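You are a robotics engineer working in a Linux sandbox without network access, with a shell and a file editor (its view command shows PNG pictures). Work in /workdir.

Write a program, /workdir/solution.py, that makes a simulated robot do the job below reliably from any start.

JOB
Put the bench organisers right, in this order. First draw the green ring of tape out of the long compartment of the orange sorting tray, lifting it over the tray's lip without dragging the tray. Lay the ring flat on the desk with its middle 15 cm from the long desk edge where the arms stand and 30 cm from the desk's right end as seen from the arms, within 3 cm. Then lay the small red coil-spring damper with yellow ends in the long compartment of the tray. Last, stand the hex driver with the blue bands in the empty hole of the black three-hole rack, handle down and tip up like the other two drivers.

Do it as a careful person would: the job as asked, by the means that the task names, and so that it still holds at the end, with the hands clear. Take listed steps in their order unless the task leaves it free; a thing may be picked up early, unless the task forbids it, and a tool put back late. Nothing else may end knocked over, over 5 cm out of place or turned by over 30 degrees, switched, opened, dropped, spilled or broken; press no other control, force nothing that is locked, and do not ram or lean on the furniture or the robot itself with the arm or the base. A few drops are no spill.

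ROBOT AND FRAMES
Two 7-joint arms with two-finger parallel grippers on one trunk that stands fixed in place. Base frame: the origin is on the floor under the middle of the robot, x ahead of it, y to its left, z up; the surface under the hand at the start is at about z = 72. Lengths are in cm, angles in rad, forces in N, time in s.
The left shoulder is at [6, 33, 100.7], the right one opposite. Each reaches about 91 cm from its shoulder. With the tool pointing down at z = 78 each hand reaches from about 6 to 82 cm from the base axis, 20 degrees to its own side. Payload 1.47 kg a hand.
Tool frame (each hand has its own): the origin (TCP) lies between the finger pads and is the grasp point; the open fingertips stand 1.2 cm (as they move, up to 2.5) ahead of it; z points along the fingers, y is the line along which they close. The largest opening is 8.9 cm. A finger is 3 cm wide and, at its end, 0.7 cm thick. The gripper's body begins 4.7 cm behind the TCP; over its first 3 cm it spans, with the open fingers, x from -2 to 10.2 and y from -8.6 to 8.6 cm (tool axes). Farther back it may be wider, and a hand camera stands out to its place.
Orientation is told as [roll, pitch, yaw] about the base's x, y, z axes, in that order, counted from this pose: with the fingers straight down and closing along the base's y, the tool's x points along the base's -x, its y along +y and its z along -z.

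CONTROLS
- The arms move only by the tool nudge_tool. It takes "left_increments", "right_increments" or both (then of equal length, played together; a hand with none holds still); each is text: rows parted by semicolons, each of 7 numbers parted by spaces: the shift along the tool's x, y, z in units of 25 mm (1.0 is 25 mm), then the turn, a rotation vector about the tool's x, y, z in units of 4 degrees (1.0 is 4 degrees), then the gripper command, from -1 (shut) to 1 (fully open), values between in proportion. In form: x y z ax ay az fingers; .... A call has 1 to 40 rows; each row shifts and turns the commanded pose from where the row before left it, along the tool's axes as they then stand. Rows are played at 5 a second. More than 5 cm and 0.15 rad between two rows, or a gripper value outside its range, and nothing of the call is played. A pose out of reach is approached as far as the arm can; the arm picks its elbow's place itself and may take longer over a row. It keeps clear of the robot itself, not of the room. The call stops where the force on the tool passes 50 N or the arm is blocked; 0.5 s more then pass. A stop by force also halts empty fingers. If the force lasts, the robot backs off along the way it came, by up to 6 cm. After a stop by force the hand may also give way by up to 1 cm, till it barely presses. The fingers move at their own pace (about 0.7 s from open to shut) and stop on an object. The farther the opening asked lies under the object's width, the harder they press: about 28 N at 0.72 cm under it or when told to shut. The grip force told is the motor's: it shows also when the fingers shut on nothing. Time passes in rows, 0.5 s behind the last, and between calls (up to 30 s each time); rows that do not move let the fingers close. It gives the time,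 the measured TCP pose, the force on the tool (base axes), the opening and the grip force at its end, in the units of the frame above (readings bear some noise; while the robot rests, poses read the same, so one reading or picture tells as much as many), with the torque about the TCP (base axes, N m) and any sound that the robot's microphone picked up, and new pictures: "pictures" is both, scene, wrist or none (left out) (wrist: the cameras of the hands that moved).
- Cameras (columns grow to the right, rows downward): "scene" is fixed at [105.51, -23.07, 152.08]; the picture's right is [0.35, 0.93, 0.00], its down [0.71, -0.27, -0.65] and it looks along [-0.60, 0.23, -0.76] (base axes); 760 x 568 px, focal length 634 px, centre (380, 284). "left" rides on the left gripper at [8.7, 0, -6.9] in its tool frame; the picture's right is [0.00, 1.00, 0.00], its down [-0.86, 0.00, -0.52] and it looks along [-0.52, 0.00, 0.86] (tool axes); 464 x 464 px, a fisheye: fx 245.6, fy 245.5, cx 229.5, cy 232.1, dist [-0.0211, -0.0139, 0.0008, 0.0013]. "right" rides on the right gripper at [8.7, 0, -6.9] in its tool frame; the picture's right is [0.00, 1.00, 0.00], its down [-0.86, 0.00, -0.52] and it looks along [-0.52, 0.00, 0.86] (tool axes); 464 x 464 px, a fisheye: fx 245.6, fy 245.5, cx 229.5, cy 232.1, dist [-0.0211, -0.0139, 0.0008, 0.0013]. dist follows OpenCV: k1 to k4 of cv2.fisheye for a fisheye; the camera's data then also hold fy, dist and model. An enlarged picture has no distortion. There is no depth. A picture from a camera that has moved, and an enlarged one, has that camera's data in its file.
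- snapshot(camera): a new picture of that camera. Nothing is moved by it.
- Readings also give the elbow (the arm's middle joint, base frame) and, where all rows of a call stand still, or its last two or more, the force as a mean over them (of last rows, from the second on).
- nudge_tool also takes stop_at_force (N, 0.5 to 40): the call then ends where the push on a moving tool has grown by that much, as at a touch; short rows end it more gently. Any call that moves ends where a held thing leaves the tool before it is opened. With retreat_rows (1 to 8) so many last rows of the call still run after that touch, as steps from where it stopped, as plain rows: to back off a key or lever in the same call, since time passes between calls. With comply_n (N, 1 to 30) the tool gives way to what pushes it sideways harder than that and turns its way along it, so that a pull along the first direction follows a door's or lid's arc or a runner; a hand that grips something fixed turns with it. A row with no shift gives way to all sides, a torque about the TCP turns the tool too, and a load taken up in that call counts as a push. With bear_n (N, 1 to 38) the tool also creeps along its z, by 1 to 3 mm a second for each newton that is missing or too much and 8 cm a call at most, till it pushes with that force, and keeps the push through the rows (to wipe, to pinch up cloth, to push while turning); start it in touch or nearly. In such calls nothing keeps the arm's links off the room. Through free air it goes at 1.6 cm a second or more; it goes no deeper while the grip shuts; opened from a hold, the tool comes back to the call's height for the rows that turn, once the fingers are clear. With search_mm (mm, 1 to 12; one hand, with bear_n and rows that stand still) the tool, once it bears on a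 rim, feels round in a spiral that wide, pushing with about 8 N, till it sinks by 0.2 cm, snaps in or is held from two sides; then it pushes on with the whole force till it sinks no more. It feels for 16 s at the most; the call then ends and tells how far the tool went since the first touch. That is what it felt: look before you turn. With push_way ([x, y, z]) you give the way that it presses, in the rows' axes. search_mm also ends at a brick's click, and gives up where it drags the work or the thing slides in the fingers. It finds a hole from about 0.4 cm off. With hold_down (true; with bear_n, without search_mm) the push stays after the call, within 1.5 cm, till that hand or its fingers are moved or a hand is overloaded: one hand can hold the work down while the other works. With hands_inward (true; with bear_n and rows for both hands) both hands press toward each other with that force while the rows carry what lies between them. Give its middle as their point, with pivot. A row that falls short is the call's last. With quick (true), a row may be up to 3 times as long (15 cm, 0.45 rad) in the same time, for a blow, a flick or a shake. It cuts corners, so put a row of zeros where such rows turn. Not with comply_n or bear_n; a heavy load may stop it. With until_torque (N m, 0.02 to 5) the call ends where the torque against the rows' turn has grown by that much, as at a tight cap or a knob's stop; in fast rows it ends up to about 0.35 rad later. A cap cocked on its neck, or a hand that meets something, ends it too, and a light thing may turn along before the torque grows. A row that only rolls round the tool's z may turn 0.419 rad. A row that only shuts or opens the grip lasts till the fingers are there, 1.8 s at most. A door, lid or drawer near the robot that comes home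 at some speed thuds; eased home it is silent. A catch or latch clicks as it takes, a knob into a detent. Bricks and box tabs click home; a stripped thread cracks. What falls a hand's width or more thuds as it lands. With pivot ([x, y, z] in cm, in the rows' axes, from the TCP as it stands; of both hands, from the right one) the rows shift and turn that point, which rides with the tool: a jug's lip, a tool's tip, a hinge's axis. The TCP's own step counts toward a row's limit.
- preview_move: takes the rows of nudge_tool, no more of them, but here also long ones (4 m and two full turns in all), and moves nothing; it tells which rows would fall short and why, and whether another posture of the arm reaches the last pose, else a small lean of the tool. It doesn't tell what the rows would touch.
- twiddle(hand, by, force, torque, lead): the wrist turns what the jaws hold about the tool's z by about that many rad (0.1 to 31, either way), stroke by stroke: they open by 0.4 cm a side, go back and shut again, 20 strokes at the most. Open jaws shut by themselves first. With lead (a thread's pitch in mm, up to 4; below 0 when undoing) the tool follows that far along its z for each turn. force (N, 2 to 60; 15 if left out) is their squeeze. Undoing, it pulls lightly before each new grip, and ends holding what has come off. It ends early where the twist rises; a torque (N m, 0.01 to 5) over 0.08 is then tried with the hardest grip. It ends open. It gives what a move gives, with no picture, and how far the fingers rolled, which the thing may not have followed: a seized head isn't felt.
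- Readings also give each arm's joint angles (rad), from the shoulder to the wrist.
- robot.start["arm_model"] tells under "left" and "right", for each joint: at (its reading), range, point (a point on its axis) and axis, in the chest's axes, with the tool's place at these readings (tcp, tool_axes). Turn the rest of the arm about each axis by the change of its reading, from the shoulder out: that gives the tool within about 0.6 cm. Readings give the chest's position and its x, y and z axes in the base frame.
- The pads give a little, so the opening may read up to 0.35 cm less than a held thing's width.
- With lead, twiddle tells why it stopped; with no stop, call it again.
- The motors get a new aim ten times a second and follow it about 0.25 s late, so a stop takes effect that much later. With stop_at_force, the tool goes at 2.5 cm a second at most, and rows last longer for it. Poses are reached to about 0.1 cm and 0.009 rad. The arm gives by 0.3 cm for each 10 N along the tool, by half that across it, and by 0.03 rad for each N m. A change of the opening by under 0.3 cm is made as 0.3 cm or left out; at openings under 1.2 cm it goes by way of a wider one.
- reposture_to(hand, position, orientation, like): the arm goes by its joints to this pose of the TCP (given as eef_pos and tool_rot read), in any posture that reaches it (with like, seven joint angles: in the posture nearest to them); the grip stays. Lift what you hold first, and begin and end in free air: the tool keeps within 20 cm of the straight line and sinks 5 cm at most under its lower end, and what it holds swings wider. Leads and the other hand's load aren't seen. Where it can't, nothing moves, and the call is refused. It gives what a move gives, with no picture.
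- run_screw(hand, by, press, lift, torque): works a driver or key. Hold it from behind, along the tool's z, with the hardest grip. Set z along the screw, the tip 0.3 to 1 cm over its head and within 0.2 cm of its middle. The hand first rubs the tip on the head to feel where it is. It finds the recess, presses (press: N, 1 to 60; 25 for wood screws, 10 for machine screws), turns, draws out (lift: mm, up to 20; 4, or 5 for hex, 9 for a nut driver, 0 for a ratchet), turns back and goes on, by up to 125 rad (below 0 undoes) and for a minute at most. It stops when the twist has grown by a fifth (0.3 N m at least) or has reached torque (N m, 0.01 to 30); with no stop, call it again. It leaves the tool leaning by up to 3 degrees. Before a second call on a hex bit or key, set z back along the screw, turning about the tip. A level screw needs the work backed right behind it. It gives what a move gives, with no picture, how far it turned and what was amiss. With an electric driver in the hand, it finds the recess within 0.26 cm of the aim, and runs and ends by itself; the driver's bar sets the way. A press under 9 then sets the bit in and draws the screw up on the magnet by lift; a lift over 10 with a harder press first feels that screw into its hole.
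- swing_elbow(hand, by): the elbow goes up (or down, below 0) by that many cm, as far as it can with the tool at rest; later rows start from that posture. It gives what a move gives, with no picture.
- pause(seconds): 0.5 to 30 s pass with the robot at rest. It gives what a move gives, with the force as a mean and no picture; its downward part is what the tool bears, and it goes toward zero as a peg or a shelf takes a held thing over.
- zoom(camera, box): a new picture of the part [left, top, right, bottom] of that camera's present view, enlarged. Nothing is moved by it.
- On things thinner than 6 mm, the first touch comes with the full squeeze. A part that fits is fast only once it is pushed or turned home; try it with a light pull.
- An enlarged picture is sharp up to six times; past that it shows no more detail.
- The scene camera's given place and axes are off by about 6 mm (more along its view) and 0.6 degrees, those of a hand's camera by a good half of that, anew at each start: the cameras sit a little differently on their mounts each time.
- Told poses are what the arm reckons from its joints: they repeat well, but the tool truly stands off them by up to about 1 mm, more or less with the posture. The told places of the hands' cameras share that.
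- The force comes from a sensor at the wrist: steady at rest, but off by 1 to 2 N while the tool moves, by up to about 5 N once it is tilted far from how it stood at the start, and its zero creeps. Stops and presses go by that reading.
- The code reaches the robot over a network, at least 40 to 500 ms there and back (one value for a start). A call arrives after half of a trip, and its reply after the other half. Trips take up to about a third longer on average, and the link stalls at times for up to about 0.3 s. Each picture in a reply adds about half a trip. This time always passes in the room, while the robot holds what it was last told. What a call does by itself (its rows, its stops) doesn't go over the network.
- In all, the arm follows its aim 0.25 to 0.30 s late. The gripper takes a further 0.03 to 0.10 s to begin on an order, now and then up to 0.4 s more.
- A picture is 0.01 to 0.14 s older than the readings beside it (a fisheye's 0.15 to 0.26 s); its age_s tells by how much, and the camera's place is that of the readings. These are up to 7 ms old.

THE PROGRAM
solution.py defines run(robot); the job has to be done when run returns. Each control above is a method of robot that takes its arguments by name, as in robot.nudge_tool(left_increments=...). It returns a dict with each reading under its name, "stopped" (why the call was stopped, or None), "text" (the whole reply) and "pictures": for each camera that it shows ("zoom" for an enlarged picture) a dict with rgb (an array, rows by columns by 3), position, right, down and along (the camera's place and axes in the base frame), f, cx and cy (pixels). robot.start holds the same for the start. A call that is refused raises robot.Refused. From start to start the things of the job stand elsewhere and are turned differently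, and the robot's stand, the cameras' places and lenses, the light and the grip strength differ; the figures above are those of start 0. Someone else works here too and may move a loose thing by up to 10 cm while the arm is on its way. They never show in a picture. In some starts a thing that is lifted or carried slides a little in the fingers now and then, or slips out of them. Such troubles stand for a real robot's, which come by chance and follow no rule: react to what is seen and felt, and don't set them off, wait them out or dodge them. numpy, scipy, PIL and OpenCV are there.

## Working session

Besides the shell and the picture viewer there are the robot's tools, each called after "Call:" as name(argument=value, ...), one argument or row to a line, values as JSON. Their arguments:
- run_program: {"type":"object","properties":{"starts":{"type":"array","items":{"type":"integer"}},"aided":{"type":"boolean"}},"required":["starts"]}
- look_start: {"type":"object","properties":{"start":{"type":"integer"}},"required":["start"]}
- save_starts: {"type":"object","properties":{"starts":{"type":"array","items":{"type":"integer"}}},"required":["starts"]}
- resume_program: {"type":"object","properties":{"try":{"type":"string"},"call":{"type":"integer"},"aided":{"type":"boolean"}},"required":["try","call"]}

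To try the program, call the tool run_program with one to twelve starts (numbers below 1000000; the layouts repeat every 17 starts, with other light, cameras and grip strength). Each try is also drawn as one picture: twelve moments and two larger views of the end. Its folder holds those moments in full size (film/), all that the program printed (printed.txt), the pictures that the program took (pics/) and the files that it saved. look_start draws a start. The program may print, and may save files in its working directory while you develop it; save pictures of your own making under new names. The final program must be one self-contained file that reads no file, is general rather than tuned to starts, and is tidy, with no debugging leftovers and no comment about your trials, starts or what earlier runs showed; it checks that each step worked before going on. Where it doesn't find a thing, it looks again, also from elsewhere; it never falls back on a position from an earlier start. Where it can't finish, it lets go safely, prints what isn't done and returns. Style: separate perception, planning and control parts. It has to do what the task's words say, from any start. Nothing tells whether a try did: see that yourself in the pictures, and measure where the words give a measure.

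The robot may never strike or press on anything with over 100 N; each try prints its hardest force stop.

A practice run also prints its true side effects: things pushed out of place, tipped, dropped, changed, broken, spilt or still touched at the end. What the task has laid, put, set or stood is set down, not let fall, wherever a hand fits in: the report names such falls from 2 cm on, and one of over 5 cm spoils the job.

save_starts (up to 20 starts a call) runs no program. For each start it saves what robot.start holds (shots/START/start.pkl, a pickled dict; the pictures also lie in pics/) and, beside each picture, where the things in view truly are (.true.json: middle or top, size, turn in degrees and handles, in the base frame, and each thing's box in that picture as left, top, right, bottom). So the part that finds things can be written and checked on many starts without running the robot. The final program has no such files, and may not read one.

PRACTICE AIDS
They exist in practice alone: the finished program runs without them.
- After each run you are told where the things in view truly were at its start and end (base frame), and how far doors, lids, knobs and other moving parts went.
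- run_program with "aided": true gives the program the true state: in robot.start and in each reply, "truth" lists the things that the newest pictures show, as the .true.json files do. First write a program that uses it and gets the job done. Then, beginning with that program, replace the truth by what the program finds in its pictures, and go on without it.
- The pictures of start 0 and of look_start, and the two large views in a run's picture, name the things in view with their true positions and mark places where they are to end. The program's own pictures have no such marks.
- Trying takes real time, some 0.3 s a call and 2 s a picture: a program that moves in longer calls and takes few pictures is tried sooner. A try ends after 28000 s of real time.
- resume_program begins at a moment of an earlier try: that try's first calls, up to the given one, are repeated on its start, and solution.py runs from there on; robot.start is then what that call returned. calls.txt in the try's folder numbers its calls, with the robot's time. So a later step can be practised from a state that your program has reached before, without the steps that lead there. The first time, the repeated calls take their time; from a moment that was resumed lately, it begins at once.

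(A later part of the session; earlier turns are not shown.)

```bash
cd /workdir && cat dev/s4_job.py
```

```text
# ======================================================================================
# Looking round
# ======================================================================================

WORK_AREA, WORK_REACH = np.array([50.0, 0.0, DESK_Z]), 75.0
VANTAGE_Z = 109.0
VANTAGES = [np.array([x, side * y, VANTAGE_Z]) for x, y in ((35, 20), (55, 32), (38, 60), (58, 8)) for side in (1, -1)]


class Lookout:
    """Keeps track of the things, and moves the hands' cameras to see them."""

    def __init__(self, station):
        self.station = station
        self.sightings, self.first_seen = {}, {}
        self.fresh = set()      # the things that nothing has disturbed since they were seen
        self.strayed = set()    # the things that got out of the fingers, and may lie on top of something

    def spot(self, arm, kind, near, reach, view=None):
        """Look for a thing from where the arm is, enlarging what is unclear; None if it is not seen."""
        self.fresh.discard(kind)
        for seen in find(view or arm.snapshot(), kind, near, reach)[:3]:
            if kind.sure / 4 < seen.score < kind.sure:
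                seen = recognise(arm.look(seen.pos, kind.radius), kind, seen.pos, 3.0)
            if seen and seen.score >= kind.sure:
                return self._note(kind, seen)
        return None

    def inspect(self, arm, kind, expected):
        """A close look at a thing that is about to be grasped."""
        self.fresh.discard(kind)
        seen = find_close(arm.snapshot(), kind, expected.pos, 4.0, (0.0, 1.4, 2.4) if kind in self.strayed else (0.0,))
        if seen and seen.score > 0.7 * kind.sure and flat_distance(seen.pos, expected.pos) < 2.5:
            if abs(wrap(seen.yaw - expected.yaw, kind.period)) < 0.3:
                return self._note(kind, seen)
        raise Setback(f"the {kind.name} is not where it was seen")

    def _note(self, kind, seen):
        """Of the turns at which the thing looks alike, keep the one it had; the tape marks the tray's long side."""
        if kind in self.sightings:
            before = self.sightings[kind].yaw
        else:
            before = bearing(self.sightings[TAPE].pos - seen.pos) if kind is TRAY else seen.yaw
        self.sightings[kind] = replace(seen, yaw=before + wrap(seen.yaw - before, kind.period))
        self.first_seen.setdefault(kind, self.sightings[kind])
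        self.fresh.add(kind)
        return self.sightings[kind]

    def _scan(self, arm, kind, view):
        if kind is not TRAY:
            return self.spot(arm, kind, WORK_AREA, WORK_REACH, view)
        clue = self.sightings.get(TRAY) or self.sightings.get(TAPE)
        return clue and self.spot(arm, kind, clue.pos, 14.0, view)

    def views(self, near=None):
        """(arm, view) from one vantage after another: first over the point, if one is given, then farther off."""
        places = VANTAGES if near is None else [near, *sorted(VANTAGES, key=lambda place: flat_distance(place, near))]
        for place in places:
            arm = self.station.arm_near(place)
            try:
                arm.travel(high_above(arm.model, Pose(place, 0.0)).at(VANTAGE_Z) if place is near else Pose(place, 0.0))
            except Setback as setback:
                print(f"Passing over a vantage: {setback}")
                continue
            yield arm, arm.snapshot()

    def survey(self):
        """Find the desk's edges, and note the things that show on the way."""
        views = []
        for arm, view in self.views():
            views.append(view)
            for kind in (TAPE, TRAY, DAMPER, DRIVER, HOLE):
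                if kind not in self.fresh:
                    self._scan(arm, kind, view)
            desk = len(views) > 1 and TAPE in self.fresh and find_desk(views, self.sightings[TAPE].pos)
            if desk:
                return desk
        raise Setback("the tape, or the edges of the desk that it lies on, were not found")

    def locate(self, kind):
        """Where a thing is: as last seen if that still holds, else by looking for it."""
        if kind not in self.fresh:
            last = self.sightings.get(kind)
            if not any(self._scan(arm, kind, view) for arm, view in self.views(last and last.pos)):
                raise Setback(f"the {kind.name} was not found")
        return self.sightings[kind]

    def measure_hole(self):
        """The hole from straight above, twice, with the hand half a turn apart: the camera's own offset cancels."""
        hole = self.locate(HOLE)
        arm, squares = self.station.arm_near(hole.pos), []
        for flip in (0.0, np.pi):
            yaw = hole.yaw + flip
            arm.travel(Pose(at_height(hole.pos + CAMERA_IN_TOOL[0] * heading(yaw), TRAVEL_Z), yaw))
            seen = self.spot(arm, HOLE, hole.pos, 12.0)
            if seen is None or flat_distance(seen.pos, hole.pos) > 2.0 or abs(seen.yaw - hole.yaw) > 0.3:
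                raise Setback("the rack's empty hole is not where it was seen")
            squares.append(fit(arm.look(seen.pos, 3.5), match_square, seen.pos, seen.yaw, 0.01))
            hole = seen
        return replace(hole, pos=np.mean([square.pos for square in squares], axis=0),
                       yaw=np.mean([square.yaw for square in squares]))


# ======================================================================================
# The job
# ======================================================================================

ATTEMPTS = 12
TAPE_TOLERANCE = 1.7
EASY_COST = 1.5          # of a route; over this, the driver is first laid where it is handier
POKES = [(0.0, 0.0), (0.3, 0.0), (-0.3, 0.0), (0.0, 0.3), (0.0, -0.3), (0.6, 0.0), (-0.6, 0.0)]


@dataclass(frozen=True, eq=False)
class Hold:
    """A thing in the fingers, and how it lay when it was grasped."""
    arm: Arm
    kind: Kind
    route: Route
    grasp: Pose
    seen: Sighting


class Job:
    def __init__(self, robot):
        self.station = Station(robot)
        self.lookout = Lookout(self.station)
        self.tape_goal = None
        self.hold = None
        self.misses = 0                 # failed grasps in a row
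        self.hole = None
        self.arm_at_rack = None         # the arm that has brought the driver over the hole

    # ---- taking and laying

    def _approach(self, ranked, opening):
        """Bring the best arm over the thing; after misses in a row, other routes get their turn."""
        first = self.misses // 2 % max(len(ranked), 1)
        for _, arm, route in ranked[first:] + ranked[:first]:
            arm.other.park()
            plan = arm.plan(route.legs, high_above(arm.model, route.grasp))
            if plan:
                arm.aimed_opening = opening
                arm.run(plan.up_to(route.hover))
                return arm, route
        raise Setback("neither arm has a way to do it")

    def take(self, kind, ranked):
        """Grasp a thing, once two looks in a row show it at the same place."""
        planned, grip = self.lookout.sightings[kind], GRIPS[kind]
        arm, route = self._approach(ranked, grip.approach)
        self.misses += 1
        seen = self.lookout.inspect(arm, kind, planned)
        for _ in range(4):
            arm.move(re_aimed(route.grasp, planned, seen).moved(2.6 * UP), pace=2.0)
            before, seen = seen, self.lookout.inspect(arm, kind, planned)
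            if flat_distance(seen.pos, before.pos) < 0.35 and abs(seen.yaw - before.yaw) < 0.08:
                break
        else:
            raise Setback(f"the {kind.name} does not lie still")
        self.lookout.fresh.discard(kind)
        grasp = re_aimed(route.grasp, planned, seen)
        arm.move(grasp.moved(2.4 * UP), pace=1.0)
        if arm.feel(grasp.moved(-0.7 * is_raised(seen, kind) * UP)) and arm.pose.pos[2] > grasp.pos[2] + 0.6:
            if kind not in self.lookout.strayed:
                raise Setback("the fingers came down on something")
            seen = replace(seen, pos=seen.pos + (arm.pose.pos[2] - grasp.pos[2]) * UP)
        arm.set_fingers(grip.squeeze)
        self.hold = Hold(arm, kind, route, arm.pose, seen)
        self._check_hold()
        self.misses = 0

    def _check_hold(self):
        if not self.hold.arm.holds(GRIPS[self.hold.kind]):
            raise Setback(f"the {self.hold.kind.name} is not in the fingers")

    def lift(self):
        self.hold.arm.move(self.hold.grasp.at(CARRY_Z), pace=1.0)
        self._check_hold()

    def carry_to(self, place):
        self.hold.arm.carry(laying_legs(self.hold.grasp, re_aimed(self.hold.grasp, self.hold.seen, place)), 2)
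        self._check_hold()

    def lay(self, place, leeway):
        """Feel down to the place and let go, unless the thing meets something more than the leeway above it."""
        arm, kind, end = self.hold.arm, self.hold.kind, re_aimed(self.hold.grasp, self.hold.seen, place)
        arm.move(end.at(CARRY_Z), pace=1.0)
        if not arm.feel(end.moved(-1.2 * UP)) or arm.pose.pos[2] > end.pos[2] + leeway:
            raise Setback(f"the {kind.name} did not come to rest at the expected height")
        self.let_go()
        arm.move(arm.pose.at(CLEAR_Z), pace=1.5)
        self.lookout.spot(arm, kind, place.pos, 14.0)

    def let_go(self):
        self.hold.arm.set_fingers(GRIPS[self.hold.kind].release)
        self.hold = None

    def put_back(self):
        """Bring the held thing down where it was taken or, failing that, under the hand."""
        arm, grasp = self.hold.arm, self.hold.grasp
        upright = max(0.0, np.sin(arm.pose.pitch - grasp.pitch))
        try:
            arm.shift(max(0.0, CARRY_Z + upright * DRIVER_LENGTH / 2 - arm.pose.pos[2]) * UP)
            if upright > 0.9:
                arm.shift(BACK_OUT * heading(arm.pose.yaw))
            arm.carry(laying_legs(grasp, grasp))
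        except Setback as setback:
            print(f"Setting it down on the spot: {setback}")
        if arm.holds(GRIPS[self.hold.kind]):
            arm.feel(arm.pose.at(grasp.pos[2] - 1.2))

    def recover(self):
        """After a setback: empty the fingers without a fall, and get both hands up."""
        try:
            if self.hold and self.hold.arm.holds(GRIPS[self.hold.kind]):
                self.put_back()
            elif self.hold:
                self.lookout.strayed.add(self.hold.kind)
        except Setback as setback:
            print(f"While setting it down: {setback}")
        try:
            if self.hold:
                self.let_go()
            for arm in self.station.arms.values():
                arm.rise()
                arm.set_fingers(FULL_OPENING)
        except Setback as setback:
            print(f"While raising the hands: {setback}")

    # ---- the tape

    def tape_is_laid(self):
        if self.tape_goal is None:
            self.tape_goal = self.lookout.survey().point(TAPE_FROM_EDGE, TAPE_FROM_END)
        return flat_distance(self.lookout.locate(TAPE).pos, self.tape_goal) < TAPE_TOLERANCE

    def lay_tape(self):
        tray, tape = self.lookout.locate(TRAY), self.lookout.locate(TAPE)
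        self.lookout.fresh.discard(TRAY)
        self.take(TAPE, self.station.rank(lambda shoulder: tape_routes(tape, tray, self.tape_goal)))
        place = tape_place(self.hold.seen, self.tape_goal)
        self.lift()
        self.carry_to(place)
        self.lay(place, 2.0)

    # ---- the damper

    def damper_is_laid(self):
        tray, damper = self.lookout.locate(TRAY), self.lookout.locate(DAMPER)
        return all(in_bay(damper.pos + end * heading(damper.yaw), tray) for end in (DAMPER_END, -DAMPER_END))

    def lay_damper(self):
        tray, damper = self.lookout.locate(TRAY), self.lookout.locate(DAMPER)
        self.lookout.fresh.discard(TRAY)
        self.take(DAMPER, self.station.rank(lambda shoulder: damper_routes(damper, tray, shoulder)))
        arm = self.hold.arm
        self.lift()
        self.carry_to(damper_place(self.hold.seen, tray))
        tray = self.lookout.spot(arm, TRAY, tray.pos, 14.0)
        if tray is None:
            raise Setback("the tray is not where it was seen")
        self.lay(damper_place(self.hold.seen, tray), 1.3)

    # ---- the driver

    def driver_is_stood(self):
        if self.arm_at_rack is None:
            return False

        def shows_it(arm):
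            view = arm.look(self.hole.pos + 7.0 * UP, 9.0)
            DEBUG("stood", fit(view, match_stood_driver, self.hole.pos, self.hole.yaw, 0.0).score)
            return fit(view, match_stood_driver, self.hole.pos, self.hole.yaw, 0.0).score > 0.5

        from_above = islice(self.lookout.views(self.hole.pos), 3)
        return shows_it(self.arm_at_rack) or any(shows_it(arm) for arm, _ in from_above)

    def stand_driver(self):
        """Stand it in the hole; a driver that lies awkwardly is only laid handier, for the next attempt."""
        self.arm_at_rack = None
        if self.hole is None or HOLE not in self.lookout.fresh:
            self.hole = self.lookout.measure_hole()
        hole, driver = self.hole, self.lookout.locate(DRIVER)
        ranked = self.station.rank(lambda shoulder: standing_routes(driver, hole, shoulder))
        place = handy_place(driver, self.lookout.first_seen[DRIVER], self.station.arm_near(hole.pos).model.shoulder)
        at_place = flat_distance(driver.pos, place.pos) < 1.5 and abs(driver.yaw - place.yaw) < 0.2
        by_the_rack = flat_distance(driver.pos, hole.pos) < DRIVER_LENGTH
        awkward = not at_place and (by_the_rack or not ranked or ranked[0][0] > EASY_COST)
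        if awkward:
            ranked = self.station.rank(lambda shoulder: relaying_routes(driver, place, hole, shoulder))
        if by_the_rack:
            self.lookout.fresh.discard(HOLE)        # the grasp may shift the rack
        self.take(DRIVER, ranked)
        if awkward or is_raised(self.hold.seen, DRIVER):
            self.lift()
            self.carry_to(place)
            self.lay(place, 2.0)
        else:
            self.insert_driver()

    def insert_driver(self):
        """Turn the held driver upright and feel it into the hole, watching how it sits in the fingers."""
        arm, hole, yaw = self.hold.arm, self.hole, self.hold.route.last.yaw
        seat = driver_seat(self.hold.grasp, self.hold.seen)
        profile = driver_profile(arm.views_of_driver(seat), seat)[0]

        def end_pose():
            self._check_hold()
            now, likeness = follow_seat(profile, arm.views_of_driver(seat), seat)
            DEBUG("seat", seat, now, likeness)
            if likeness < 0.7 or now[2] > -0.1:
                raise Setback("the driver has shifted too far in the fingers")
            return driver_end(now, hole, yaw)

        self.lift()
        arm.carry(standing_legs(driver_end(seat, hole, yaw)))
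        self.lookout.fresh.discard(HOLE)
        rack = fit(arm.snapshot(), match_neighbours, hole.pos, hole.yaw, 0.0)
        DEBUG("rack check", rack.score, rack.pos - hole.pos)
        if rack.score < 0.25:
            raise Setback("the rack is not where it was seen")
        self.arm_at_rack = arm
        arm.carry(standing_legs(end_pose())[1:])
        for ahead, aside in POKES:
            end = end_pose().moved(ahead * heading(yaw) + aside * heading(yaw + np.pi / 2))
            over = end.moved((RACK_HEIGHT + 0.6) * UP)
            arm.move(over, pace=1.0)
            arm.feel(end.moved(-1.2 * UP), pace=0.3)
            DEBUG("poke", ahead, aside, arm.pose.pos - end.pos)
            if arm.pose.pos[2] < end.pos[2] + 1.4:
                break
            arm.move(over, pace=1.0)
        else:
            raise Setback("the driver does not go into the hole")
        self._check_hold()
        self.let_go()
        arm.shift(-BACK_OUT * arm.axes[:, 2], pace=1.0)

    # ---- all of it

    def achieve(self, is_done, do):
        """Work at a step until a look shows that it is done; tells whether it is."""
        for attempt in range(ATTEMPTS + 1):
            try:
                if is_done():
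                    return True
                if attempt < ATTEMPTS:
                    do()
            except Setback as setback:
                print(f"Setback: {setback}")
                self.recover()
        return False

    def work(self):
        """Do the steps in their order, then look over the first two again; returns those that are not done."""
        steps = [("lay the tape ring on the desk", self.tape_is_laid, self.lay_tape),
                 ("lay the damper in the tray", self.damper_is_laid, self.lay_damper),
                 ("stand the driver in the rack", self.driver_is_stood, self.stand_driver)]
        for k, (_, is_done, do) in enumerate(steps):
            if not self.achieve(is_done, do):
                return [name for name, _, _ in steps[k:]]
        self.lookout.fresh.clear()
        return [name for name, is_done, do in steps[:2] if not self.achieve(is_done, do)]

    def withdraw(self):
        self.recover()
        for arm in self.station.arms.values():
            try:
                arm.park()
            except Setback as setback:
                print(f"The {arm.side} hand stays raised where it is: {setback}")


def run(robot):
    job = Job(robot)
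    try:
        undone = job.work()
    finally:
        job.withdraw()
    print("Not done: " + "; ".join(undone) if undone else "All three steps are done.")
```

Call:
run_program(
  starts=[36,37,38,39,40,41,42,43,51,52],
)

```text
start 36: the program ran to its end; ended at 210 s after 118 calls; force stops 0; side effects: none; picture: runs/018_start36/film.png
truly, at the start (base frame, cm): insulating tape middle [43.7, 10.0, 73.3], turned -90.0 degrees; desk front top [37.0, 38.0, 72.0], turned -90.0 degrees; spare damper middle [37.1, 52.1, 72.7], turned -93.0 degrees; sorting tray top [43.7, 10.0, 72.4], turned -90.0 degrees; blue banded hex driver middle [35.4, -22.0, 72.8], turned -90.0 degrees; left rack hole top [68.0, -28.8, 72.4], turned -90.0 degrees; cleaning toothbrush middle [53.5, -20.0, 72.8], turned -87.0 degrees; bottle cap middle [67.5, -19.0, 82.7], turned -90.0 degrees; wheel nut middle [56.6, 32.6, 72.7], turned -70.0 degrees; wheel nut middle [56.6, 34.3, 72.7], turned -90.0 degrees; wheel nut middle [58.4, 32.6, 72.7], turned -30.0 degrees; parts dish middle [57.5, 33.4, 72.8], turned -90.0 degrees; wheel nut middle [58.4, 34.3, 72.7], turned -50.0 degrees; dusting brush middle [58.0, -20.0, 72.8], turned -82.0 degrees; rod end middle [38.1, 13.5, 72.6], turned -100.0 degrees; rod end middle [35.2, 14.0, 72.6], turned -70.0 degrees
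truly, at the end (base frame, cm): insulating tape middle [37.8, -10.3, 72.9], turned -90.0 degrees; desk front top [37.0, 38.0, 72.0], turned -90.0 degrees; spare damper middle [43.7, 9.9, 73.1], turned -90.0 degrees; sorting tray top [43.7, 10.0, 72.4], turned -90.0 degrees; blue banded hex driver middle [68.2, -28.6, 80.8], turned 73.0 degrees; left rack hole top [68.1, -28.8, 72.4], turned -91.0 degrees; large sealing ring middle [58.6, 66.3, 72.9], turned -90.0 degrees; wheel nut middle [56.6, 34.3, 72.7], turned -90.0 degrees
truly, parts that move: charger start button slides from 0 (shut) to 2 (open) mm: -0 at the start, -0 to -0 on the way, -0 at the end; charger mode dial turns from -35 (shut) to 35 (open) degrees: 35 at the start, 35 to 35 on the way, 35 at the end; kitchen scale tare button slides from 0 (shut) to 2 (open) mm: -0 at the start, -0 to -0 on the way, -0 at the end
All three steps are done.

start 37: the program ran to its end; ended at 200 s after 111 calls; force stops 0; side effects: none; picture: runs/018_start37/film.png
truly, at the start (base frame, cm): insulating tape middle [43.7, 15.0, 73.3], turned -90.0 degrees; desk front top [37.0, 43.0, 72.0], turned -90.0 degrees; spare damper middle [32.5, 28.2, 72.7], turned 178.0 degrees; sorting tray top [43.7, 15.0, 72.4], turned -90.0 degrees; blue banded hex driver middle [35.4, -17.0, 72.8], turned -90.0 degrees; left rack hole top [68.0, -23.8, 72.4], turned -90.0 degrees; bottle cap middle [67.5, -14.0, 82.7], turned -90.0 degrees; red banded hex driver middle [68.0, -27.0, 80.8], turned -90.0 degrees; silver banded hex driver middle [68.0, -30.2, 80.8], turned -90.0 degrees; dusting brush middle [58.0, -15.0, 72.8], turned -82.0 degrees; cleaning toothbrush middle [53.5, -15.0, 72.8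], turned -87.0 degrees; driver rack middle [68.0, -27.0, 74.5], turned -90.0 degrees; shock oil bottle middle [67.5, -14.0, 77.6], turned -90.0 degrees; rod end middle [38.1, 18.5, 72.6], turned -100.0 degrees; sorting tray middle [40.0, 15.0, 73.1], turned -90.0 degrees; rod end middle [37.5, 17.1, 72.6], turned -15.0 degrees
truly, at the end (base frame, cm): insulating tape middle [38.0, -4.8, 72.9], turned -90.0 degrees; desk front top [37.0, 43.0, 72.0], turned -90.0 degrees; spare damper middle [43.7, 15.3, 73.1], turned 90.0 degrees; sorting tray top [43.7, 15.0, 72.4], turned -90.0 degrees; blue banded hex driver middle [68.0, -23.9, 80.8], turned 85.0 degrees; left rack hole top [68.0, -23.8, 72.4], turned -90.0 degrees; parts dish middle [57.5, 38.4, 72.8], turned -90.0 degrees; large sealing ring middle [58.6, 71.3, 72.9], turned -90.0 degrees
truly, parts that move: kitchen scale tare button slides from 0 (shut) to 2 (open) mm: -0 at the start, -0 to -0 on the way, -0 at the end; charger mode dial turns from -35 (shut) to 35 (open) degrees: 35 at the start, 35 to 35 on the way, 35 at the end
All three steps are done.

start 38: the program ran to its end; ended at 228 s after 129 calls; force stops 0; side effects: none; picture: runs/018_start38/film.png
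truly, at the start (base frame, cm): insulating tape middle [38.7, 10.0, 73.3], turned -90.0 degrees; desk front top [32.0, 38.0, 72.0], turned -90.0 degrees; spare damper middle [41.0, 36.1, 72.7], turned -95.0 degrees; sorting tray top [38.7, 10.0, 72.4], turned -90.0 degrees; blue banded hex driver middle [30.4, -22.0, 72.8], turned -90.0 degrees; left rack hole top [63.0, -28.8, 72.4], turned -90.0 degrees; bottle cap middle [62.5, -19.0, 82.7], turned -90.0 degrees; dusting brush middle [53.0, -20.0, 72.8], turned -82.0 degrees; cleaning toothbrush middle [48.5, -20.0, 72.8], turned -87.0 degrees; shock oil bottle middle [62.5, -19.0, 77.6], turned -90.0 degrees; red banded hex driver middle [63.0, -32.0, 80.8], turned -90.0 degrees; silver banded hex driver middle [63.0, -35.2, 80.8], turned -90.0 degrees; driver rack middle [63.0, -32.0, 74.5], turned -90.0 degrees; cell checker middle [53.0, 11.0, 73.2], turned -98.0 degrees; kitchen scale tare button middle [68.4, -15.5, 73.9], slid to -0.0 (shut 0.0, open 0.2); sorting tray middle [35.0, 10.0, 73.1], turned -90.0 degrees
truly, at the end (base frame, cm): insulating tape middle [32.8, -9.0, 72.9], turned -96.0 degrees; desk front top [32.0, 38.0, 72.0], turned -90.0 degrees; spare damper middle [38.7, 10.1, 73.1], turned -90.0 degrees; sorting tray top [38.7, 10.0, 72.4], turned -90.0 degrees; blue banded hex driver middle [62.9, -28.7, 80.8], turned 87.0 degrees; left rack hole top [63.0, -28.8, 72.4], turned -90.0 degrees; large sealing ring middle [53.6, 66.3, 72.9], turned -90.0 degrees; wheel nut middle [51.6, 34.3, 72.7], turned -90.0 degrees; socket spanner middle [57.1, 69.7, 73.2], turned -125.0 degrees; motor mount middle [55.0, 73.1, 73.2], turned -110.0 degrees; bag zip strip middle [61.1, 58.5, 72.5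], turned -90.0 degrees; wheel nut middle [51.6, 32.6, 72.7], turned -70.0 degrees; wheel nut middle [53.4, 34.3, 72.7], turned -50.0 degrees; parts dish middle [52.5, 33.4, 72.8], turned -90.0 degrees; wheel nut middle [53.4, 32.6, 72.7], turned -30.0 degrees; foam tape pad middle [55.5, 77.9, 73.2], turned -118.0 degrees
truly, parts that move: kitchen scale tare button slides from 0 (shut) to 2 (open) mm: -0 at the start, -0 to -0 on the way, -0 at the end; charger mode dial turns from -35 (shut) to 35 (open) degrees: 35 at the start, 35 to 35 on the way, 35 at the end; charger start button slides from 0 (shut) to 2 (open) mm: -0 at the start, -0 to -0 on the way, -0 at the end
Setback: stopped in row 1 (right hand): the held thing left the tool
All three steps are done.

start 39: the program ran to its end; ended at 174 s after 109 calls; force stops 0; side effects: none; picture: runs/018_start39/film.png
truly, at the start (base frame, cm): insulating tape middle [43.7, 15.0, 73.3], turned -90.0 degrees; desk front top [37.0, 43.0, 72.0], turned -90.0 degrees; spare damper middle [42.1, 28.4, 72.7], turned 107.0 degrees; sorting tray top [43.7, 15.0, 72.4], turned -90.0 degrees; blue banded hex driver middle [35.4, -17.0, 72.8], turned -90.0 degrees; left rack hole top [68.0, -23.8, 72.4], turned -90.0 degrees; sorting tray middle [40.0, 15.0, 73.1], turned -90.0 degrees; rod end middle [38.1, 18.5, 72.6], turned -100.0 degrees; rod end middle [37.5, 17.1, 72.6], turned -15.0 degrees; ball bearing middle [38.0, 12.2, 72.6], turned -90.0 degrees; rod end middle [35.2, 19.0, 72.6], turned -70.0 degrees; ball bearing middle [35.0, 13.0, 72.6], turned -90.0 degrees; ball bearing middle [36.0, 10.7, 72.6], turned -90.0 degrees; cell checker middle [58.0, 16.0, 73.2],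 turned -98.0 degrees; bottle cap middle [67.5, -14.0, 82.7], turned -90.0 degrees; sponge middle [58.0, 4.0, 73.6]
truly, at the end (base frame, cm): insulating tape middle [38.2, -4.3, 72.9], turned -90.0 degrees; desk front top [37.0, 43.0, 72.0], turned -90.0 degrees; spare damper middle [43.7, 14.7, 73.1], turned 91.0 degrees; sorting tray top [43.7, 14.9, 72.4], turned -90.0 degrees; blue banded hex driver middle [67.9, -23.7, 80.8], turned 74.0 degrees; left rack hole top [68.0, -23.8, 72.4], turned -90.0 degrees; parts dish middle [57.5, 38.4, 72.8], turned -90.0 degrees; large sealing ring middle [58.6, 71.3, 72.9], turned -90.0 degrees
truly, parts that move: charger start button slides from 0 (shut) to 2 (open) mm: -0 at the start, -0 to -0 on the way, -0 at the end; charger mode dial turns from -35 (shut) to 35 (open) degrees: 35 at the start, 35 to 35 on the way, 35 at the end; kitchen scale tare button slides from 0 (shut) to 2 (open) mm: -0 at the start, -0 to -0 on the way, -0 at the end
All three steps are done.

start 40: the program ran to its end; ended at 221 s after 118 calls; force stops 0; side effects: none; picture: runs/018_start40/film.png
truly, at the start (base frame, cm): insulating tape middle [38.7, 10.0, 73.3], turned -90.0 degrees; desk front top [32.0, 38.0, 72.0], turned -90.0 degrees; spare damper middle [40.3, 25.9, 72.7], turned 19.0 degrees; sorting tray top [38.7, 10.0, 72.4], turned -90.0 degrees; blue banded hex driver middle [30.4, -22.0, 72.8], turned -90.0 degrees; left rack hole top [63.0, -28.8, 72.4], turned -90.0 degrees; silver banded hex driver middle [63.0, -35.2, 80.8], turned -90.0 degrees; red banded hex driver middle [63.0, -32.0, 80.8], turned -90.0 degrees; charger mode dial middle [64.2, 21.4, 77.0], turned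 to 35.0 degrees (shut -35.0, open 35.0); charger start button middle [64.2, 18.1, 76.2], slid to -0.0 (shut 0.0, open 0.2); bottle cap middle [62.5, -19.0, 82.7], turned -90.0 degrees; driver rack middle [63.0, -32.0, 74.5], turned -90.0 degrees; cell checker middle [53.0, 11.0, 73.2], turned -98.0 degrees; balance board middle [58.5, 27.5, 72.8], turned -90.0 degrees; wheel nut middle [51.6, 32.6, 72.7], turned -70.0 degrees; wheel nut middle [53.4, 32.6, 72.7], turned -30.0 degrees
truly, at the end (base frame, cm): insulating tape middle [33.0, -9.2, 72.9], turned -90.0 degrees; desk front top [32.0, 38.0, 72.0], turned -90.0 degrees; spare damper middle [38.4, 9.8, 73.1], turned 91.0 degrees; sorting tray top [38.7, 10.0, 72.4], turned -90.0 degrees; blue banded hex driver middle [62.9, -28.7, 80.8], turned 76.0 degrees; left rack hole top [62.9, -28.8, 72.4], turned -90.0 degrees; large sealing ring middle [53.6, 66.3, 72.9], turned -90.0 degrees; socket spanner middle [57.1, 69.7, 73.2], turned -125.0 degrees; motor mount middle [55.0, 73.1, 73.2], turned -110.0 degrees; bag zip strip middle [61.1, 58.5, 72.5], turned -90.0 degrees; parts dish middle [52.5, 33.4, 72.8], turned -90.0 degrees; foam tape pad middle [55.5, 77.9, 73.2], turned -118.0 degrees
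truly, parts that move: charger mode dial turns from -35 (shut) to 35 (open) degrees: 35 at the start, 35 to 35 on the way, 35 at the end; charger start button slides from 0 (shut) to 2 (open) mm: -0 at the start, -0 to -0 on the way, -0 at the end; kitchen scale tare button slides from 0 (shut) to 2 (open) mm: -0 at the start, -0 to -0 on the way, -0 at the end
All three steps are done.

start 41: the program ran to its end; ended at 273 s after 134 calls; force stops 0; side effects: none; picture: runs/018_start41/film.png
truly, at the start (base frame, cm): insulating tape middle [38.7, 15.0, 73.3], turned -90.0 degrees; desk front top [32.0, 43.0, 72.0], turned -90.0 degrees; spare damper middle [35.3, 28.8, 72.7], turned 136.0 degrees; sorting tray top [38.7, 15.0, 72.4], turned -90.0 degrees; blue banded hex driver middle [30.4, -17.0, 72.8], turned -90.0 degrees; left rack hole top [63.0, -23.8, 72.4], turned -90.0 degrees; bottle cap middle [62.5, -14.0, 82.7], turned -90.0 degrees; red banded hex driver middle [63.0, -27.0, 80.8], turned -90.0 degrees; silver banded hex driver middle [63.0, -30.2, 80.8], turned -90.0 degrees; driver rack middle [63.0, -27.0, 74.5], turned -90.0 degrees; shock oil bottle middle [62.5, -14.0, 77.6], turned -90.0 degrees; dusting brush middle [53.0, -15.0, 72.8], turned -82.0 degrees; charger mode dial middle [64.2, 26.4, 77.0], turned to 35.0 degrees (shut -35.0, open 35.0); cleaning toothbrush middle [48.5, -15.0, 72.8], turned -87.0 degrees; charger start button middle [64.2, 23.1, 76.2], slid to -0.0 (shut 0.0, open 0.2); wheel nut middle [53.4, 37.6, 72.7], turned -30.0 degrees
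truly, at the end (base frame, cm): insulating tape middle [33.2, -4.9, 72.9], turned -90.0 degrees; desk front top [32.0, 43.0, 72.0], turned -90.0 degrees; spare damper middle [38.7, 15.0, 73.1], turned 90.0 degrees; sorting tray top [38.7, 15.0, 72.4], turned -90.0 degrees; blue banded hex driver middle [63.2, -23.7, 80.8], turned 84.0 degrees; left rack hole top [63.1, -23.8, 72.4], turned -90.0 degrees; wheel nut middle [51.6, 39.3, 72.7], turned -90.0 degrees; wheel nut middle [51.6, 37.6, 72.7], turned -70.0 degrees; wheel nut middle [53.4, 39.3, 72.7], turned -50.0 degrees; parts dish middle [52.5, 38.4, 72.8], turned -90.0 degrees; large sealing ring middle [53.6, 71.3, 72.9], turned -90.0 degrees; wheel nut middle [53.4, 37.6, 72.7], turned -30.0 degrees; bag zip strip middle [61.1, 63.5, 72.5], turned -90.0 degrees; socket spanner middle [57.1, 74.7, 73.2], turned -125.0 degrees; motor mount middle [55.0, 78.1, 73.2], turned -110.0 degrees
truly, parts that move: charger mode dial turns from -35 (shut) to 35 (open) degrees: 35 at the start, 35 to 35 on the way, 35 at the end; charger start button slides from 0 (shut) to 2 (open) mm: -0 at the start, -0 to -0 on the way, -0 at the end; kitchen scale tare button slides from 0 (shut) to 2 (open) mm: -0 at the start, -0 to -0 on the way, -0 at the end
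Setback: stopped in row 6 (right hand): the held thing left the tool
All three steps are done.

start 42: the program ran to its end; ended at 223 s after 121 calls; force stops 0; side effects: none; picture: runs/018_start42/film.png
truly, at the start (base frame, cm): insulating tape middle [38.7, 10.0, 73.3], turned -90.0 degrees; desk front top [32.0, 38.0, 72.0], turned -90.0 degrees; spare damper middle [27.5, 29.6, 72.7], turned 133.0 degrees; sorting tray top [38.7, 10.0, 72.4], turned -90.0 degrees; blue banded hex driver middle [30.4, -22.0, 72.8], turned -90.0 degrees; left rack hole top [63.0, -28.8, 72.4], turned -90.0 degrees; bottle cap middle [62.5, -19.0, 82.7], turned -90.0 degrees; cleaning toothbrush middle [48.5, -20.0, 72.8], turned -87.0 degrees; rod end middle [33.1, 13.5, 72.6], turned -100.0 degrees; dusting brush middle [53.0, -20.0, 72.8], turned -82.0 degrees; sorting tray middle [35.0, 10.0, 73.1], turned -90.0 degrees; rod end middle [32.5, 12.1, 72.6], turned -15.0 degrees; rod end middle [30.2, 14.0, 72.6], turned -70.0 degrees; cell checker middle [53.0, 11.0, 73.2], turned -98.0 degrees; shock oil bottle middle [62.5, -19.0, 77.6], turned -90.0 degrees; ball bearing middle [33.0, 7.2, 72.6], turned -90.0 degrees
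truly, at the end (base frame, cm): insulating tape middle [32.7, -9.9, 72.9], turned -90.0 degrees; desk front top [32.0, 38.0, 72.0], turned -90.0 degrees; spare damper middle [39.4, 10.4, 73.1], turned 90.0 degrees; sorting tray top [38.7, 10.0, 72.4], turned -90.0 degrees; blue banded hex driver middle [63.1, -29.0, 80.8], turned 89.0 degrees; left rack hole top [63.0, -28.8, 72.4], turned -90.0 degrees; large sealing ring middle [53.6, 66.3, 72.9], turned -90.0 degrees; socket spanner middle [57.1, 69.7, 73.2], turned -125.0 degrees; motor mount middle [55.0, 73.1, 73.2], turned -110.0 degrees; bag zip strip middle [61.1, 58.5, 72.5], turned -90.0 degrees; parts dish middle [52.5, 33.4, 72.8], turned -90.0 degrees; foam tape pad middle [55.5, 77.9, 73.2], turned -118.0 degrees
truly, parts that move: charger mode dial turns from -35 (shut) to 35 (open) degrees: 35 at the start, 35 to 35 on the way, 35 at the end; kitchen scale tare button slides from 0 (shut) to 2 (open) mm: -0 at the start, -0 to -0 on the way, -0 at the end; charger start button slides from 0 (shut) to 2 (open) mm: -0 at the start, -0 to -0 on the way, -0 at the end
Setback: the blue-banded driver is not where it was seen
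All three steps are done.

start 43: the program ran to its end; ended at 173 s after 111 calls; force stops 0; side effects: none; picture: runs/018_start43/film.png
truly, at the start (base frame, cm): insulating tape middle [38.7, 10.0, 73.3], turned -90.0 degrees; desk front top [32.0, 38.0, 72.0], turned -90.0 degrees; spare damper middle [30.1, 23.1, 72.7], turned -154.0 degrees; sorting tray top [38.7, 10.0, 72.4], turned -90.0 degrees; blue banded hex driver middle [30.4, -22.0, 72.8], turned -90.0 degrees; left rack hole top [63.0, -28.8, 72.4], turned -90.0 degrees; bottle cap middle [62.5, -19.0, 82.7], turned -90.0 degrees; cell checker middle [53.0, 11.0, 73.2], turned -98.0 degrees; sorting tray middle [35.0, 10.0, 73.1], turned -90.0 degrees; rod end middle [33.1, 13.5, 72.6], turned -100.0 degrees; rod end middle [32.5, 12.1, 72.6], turned -15.0 degrees; ball bearing middle [33.0, 7.2, 72.6], turned -90.0 degrees; rod end middle [30.2, 14.0, 72.6], turned -70.0 degrees; charger mode dial middle [64.2, 21.4, 77.0], turned to 35.0 degrees (shut -35.0, open 35.0); charger start button middle [64.2, 18.1, 76.2], slid to -0.0 (shut 0.0, open 0.2); ball bearing middle [30.0, 8.0, 72.6], turned -90.0 degrees
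truly, at the end (base frame, cm): insulating tape middle [33.2, -9.6, 72.9], turned -90.0 degrees; desk front top [32.0, 38.0, 72.0], turned -90.0 degrees; spare damper middle [38.6, 9.8, 73.1], turned -91.0 degrees; sorting tray top [38.7, 10.0, 72.4], turned -90.0 degrees; blue banded hex driver middle [62.7, -29.0, 80.8], turned 87.0 degrees; left rack hole top [62.9, -28.8, 72.4], turned -90.0 degrees; large sealing ring middle [53.6, 66.3, 72.9], turned -90.0 degrees; socket spanner middle [57.1, 69.7, 73.2], turned -125.0 degrees; wheel nut middle [51.6, 34.3, 72.7], turned -90.0 degrees; motor mount middle [55.0, 73.1, 73.2], turned -110.0 degrees; bag zip strip middle [61.1, 58.5, 72.5], turned -90.0 degrees; wheel nut middle [51.6, 32.6, 72.7], turned -70.0 degrees; wheel nut middle [53.4, 34.3, 72.7], turned -50.0 degrees; parts dish middle [52.5, 33.4, 72.8], turned -90.0 degrees; wheel nut middle [53.4, 32.6, 72.7], turned -30.0 degrees; foam tape pad middle [55.5, 77.9, 73.2], turned -118.0 degrees
truly, parts that move: charger mode dial turns from -35 (shut) to 35 (open) degrees: 35 at the start, 35 to 35 on the way, 35 at the end; charger start button slides from 0 (shut) to 2 (open) mm: -0 at the start, -0 to -0 on the way, -0 at the end; kitchen scale tare button slides from 0 (shut) to 2 (open) mm: -0 at the start, -0 to -0 on the way, -0 at the end
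All three steps are done.

start 51: the program ran to its end; ended at 176 s after 104 calls; force stops 0; side effects: none; picture: runs/018_start51/film.png
truly, at the start (base frame, cm): insulating tape middle [43.7, 5.0, 73.3], turned -90.0 degrees; desk front top [37.0, 33.0, 72.0], turned -90.0 degrees; spare damper middle [49.5, 36.5, 72.7], turned -115.0 degrees; sorting tray top [43.7, 5.0, 72.4], turned -90.0 degrees; blue banded hex driver middle [35.4, -27.0, 72.8], turned -90.0 degrees; left rack hole top [68.0, -33.8, 72.4], turned -90.0 degrees; sorting tray middle [40.0, 5.0, 73.1], turned -90.0 degrees; rod end middle [38.1, 8.5, 72.6], turned -100.0 degrees; rod end middle [37.5, 7.1, 72.6], turned -15.0 degrees; ball bearing middle [38.0, 2.2, 72.6], turned -90.0 degrees; rod end middle [35.2, 9.0, 72.6], turned -70.0 degrees; ball bearing middle [35.0, 3.0, 72.6], turned -90.0 degrees; ball bearing middle [36.0, 0.7, 72.6], turned -90.0 degrees; cell checker middle [58.0, 6.0, 73.2], turned -98.0 degrees; sponge middle [58.0, -6.0, 73.6]; charger start button middle [69.2, 13.1, 76.2], slid to -0.0 (shut 0.0, open 0.2)
truly, at the end (base frame, cm): insulating tape middle [38.0, -14.9, 72.9], turned -90.0 degrees; desk front top [37.0, 33.0, 72.0], turned -90.0 degrees; spare damper middle [43.9, 4.6, 73.1], turned -92.0 degrees; sorting tray top [43.8, 5.0, 72.4], turned -90.0 degrees; blue banded hex driver middle [68.0, -33.8, 80.8], turned 89.0 degrees; left rack hole top [68.0, -33.8, 72.4], turned -90.0 degrees; large sealing ring middle [58.6, 61.3, 72.9], turned -90.0 degrees; small sealing ring middle [60.9, 61.5, 73.0], turned -89.0 degrees; motor mount middle [60.0, 68.1, 73.2], turned -110.0 degrees; socket spanner middle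 [62.1, 64.7, 73.2], turned -125.0 degrees
truly, parts that move: charger start button slides from 0 (shut) to 2 (open) mm: -0 at the start, -0 to -0 on the way, -0 at the end; charger mode dial turns from -35 (shut) to 35 (open) degrees: 35 at the start, 35 to 35 on the way, 35 at the end; kitchen scale tare button slides from 0 (shut) to 2 (open) mm: -0 at the start, -0 to -0 on the way, -0 at the end
All three steps are done.

start 52: the program ran to its end; ended at 210 s after 134 calls; force stops 0; side effects: none; picture: runs/018_start52/film.png
truly, at the start (base frame, cm): insulating tape middle [43.7, 10.0, 73.3], turned -90.0 degrees; desk front top [37.0, 38.0, 72.0], turned -90.0 degrees; spare damper middle [25.4, 7.7, 72.7], turned -61.0 degrees; sorting tray top [43.7, 10.0, 72.4], turned -90.0 degrees; blue banded hex driver middle [35.4, -22.0, 72.8], turned -90.0 degrees; left rack hole top [68.0, -28.8, 72.4], turned -90.0 degrees; charger mode dial middle [69.2, 21.4, 77.0], turned to 35.0 degrees (shut -35.0, open 35.0); charger start button middle [69.2, 18.1, 76.2], slid to -0.0 (shut 0.0, open 0.2); cell checker middle [58.0, 11.0, 73.2], turned -98.0 degrees; balance board middle [63.5, 27.5, 72.8], turned -90.0 degrees; measuring cup middle [67.5, 2.5, 75.0], turned -90.0 degrees; battery charger middle [72.0, 23.0, 74.6], turned -90.0 degrees; sponge middle [58.0, -1.0, 73.6]; wheel nut middle [56.6, 32.6, 72.7], turned -70.0 degrees; wheel nut middle [58.4, 32.6, 72.7], turned -30.0 degrees; parts dish middle [57.5, 33.4, 72.8], turned -90.0 degrees
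truly, at the end (base frame, cm): insulating tape middle [37.7, -9.7, 72.9], turned -90.0 degrees; desk front top [37.0, 38.0, 72.0], turned -90.0 degrees; spare damper middle [43.9, 10.1, 73.1], turned -91.0 degrees; sorting tray top [43.7, 10.0, 72.4], turned -90.0 degrees; blue banded hex driver middle [68.2, -28.8, 80.8], turned 72.0 degrees; left rack hole top [68.0, -28.8, 72.4], turned -90.0 degrees; large sealing ring middle [58.6, 66.3, 72.9], turned -90.0 degrees
truly, parts that move: charger mode dial turns from -35 (shut) to 35 (open) degrees: 35 at the start, 35 to 35 on the way, 35 at the end; charger start button slides from 0 (shut) to 2 (open) mm: -0 at the start, -0 to -0 on the way, -0 at the end; kitchen scale tare button slides from 0 (shut) to 2 (open) mm: -0 at the start, -0 to -0 on the way, -0 at the end
Setback: stopped in row 7 (right hand): the held thing left the tool
All three steps are done.
```

View /workdir/runs/018_start38/film.png

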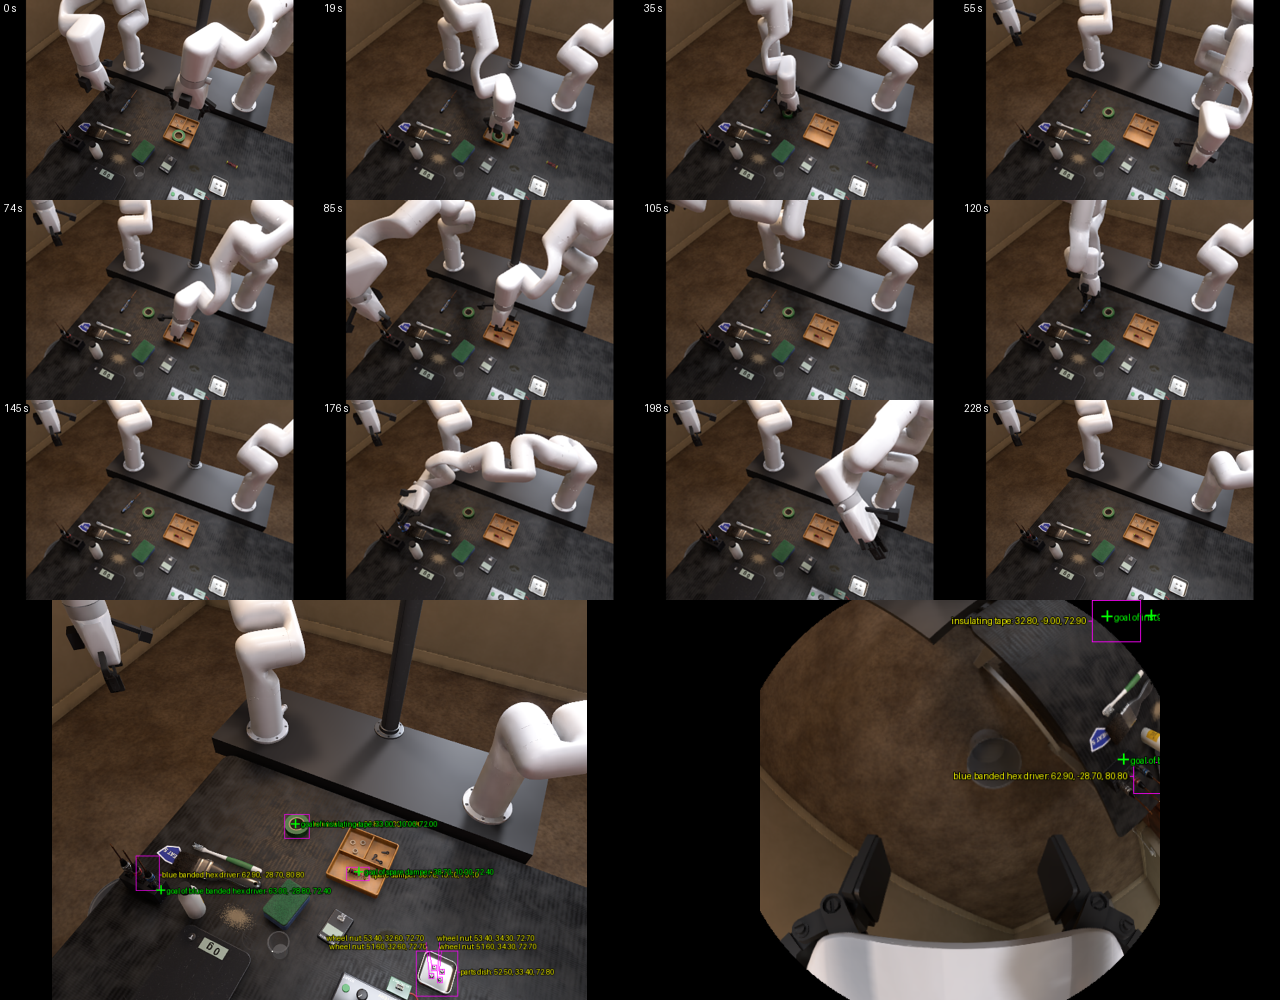

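```bash
cd /workdir/runs; for s in 38 41 52; do echo == $s; ls 018_start$s; cat 018_start$s/printed.txt; grep -n -i -B3 -A6 "left the tool" 018_start$s/calls.txt | cut -c1-220; done; head -20 018_start38/calls.txt | cut -c1-200
```

```text
== 38
calls.txt
film
film.png
pics
printed.txt
solution.py
Setback: stopped in row 1 (right hand): the held thing left the tool
All three steps are done.
== 41
calls.txt
film
film.png
pics
printed.txt
solution.py
Setback: stopped in row 6 (right hand): the held thing left the tool
All three steps are done.
== 52
calls.txt
film
film.png
pics
printed.txt
solution.py
Setback: stopped in row 7 (right hand): the held thing left the tool
All three steps are done.
1 1.6 s reposture_to
2 1.8 s snapshot
3 3.0 s zoom
4 4.4 s zoom
5 6.3 s reposture_to
6 6.6 s snapshot
7 11.2 s reposture_to
8 13.6 s reposture_to
9 15.6 s nudge_tool
10 15.9 s snapshot
11 17.7 s nudge_tool
12 17.9 s snapshot
13 19.1 s nudge_tool
14 22.3 s nudge_tool
15 23.7 s nudge_tool
16 25.3 s nudge_tool
17 28.5 s nudge_tool
18 29.5 s nudge_tool
19 34.6 s nudge_tool
20 35.8 s nudge_tool
```

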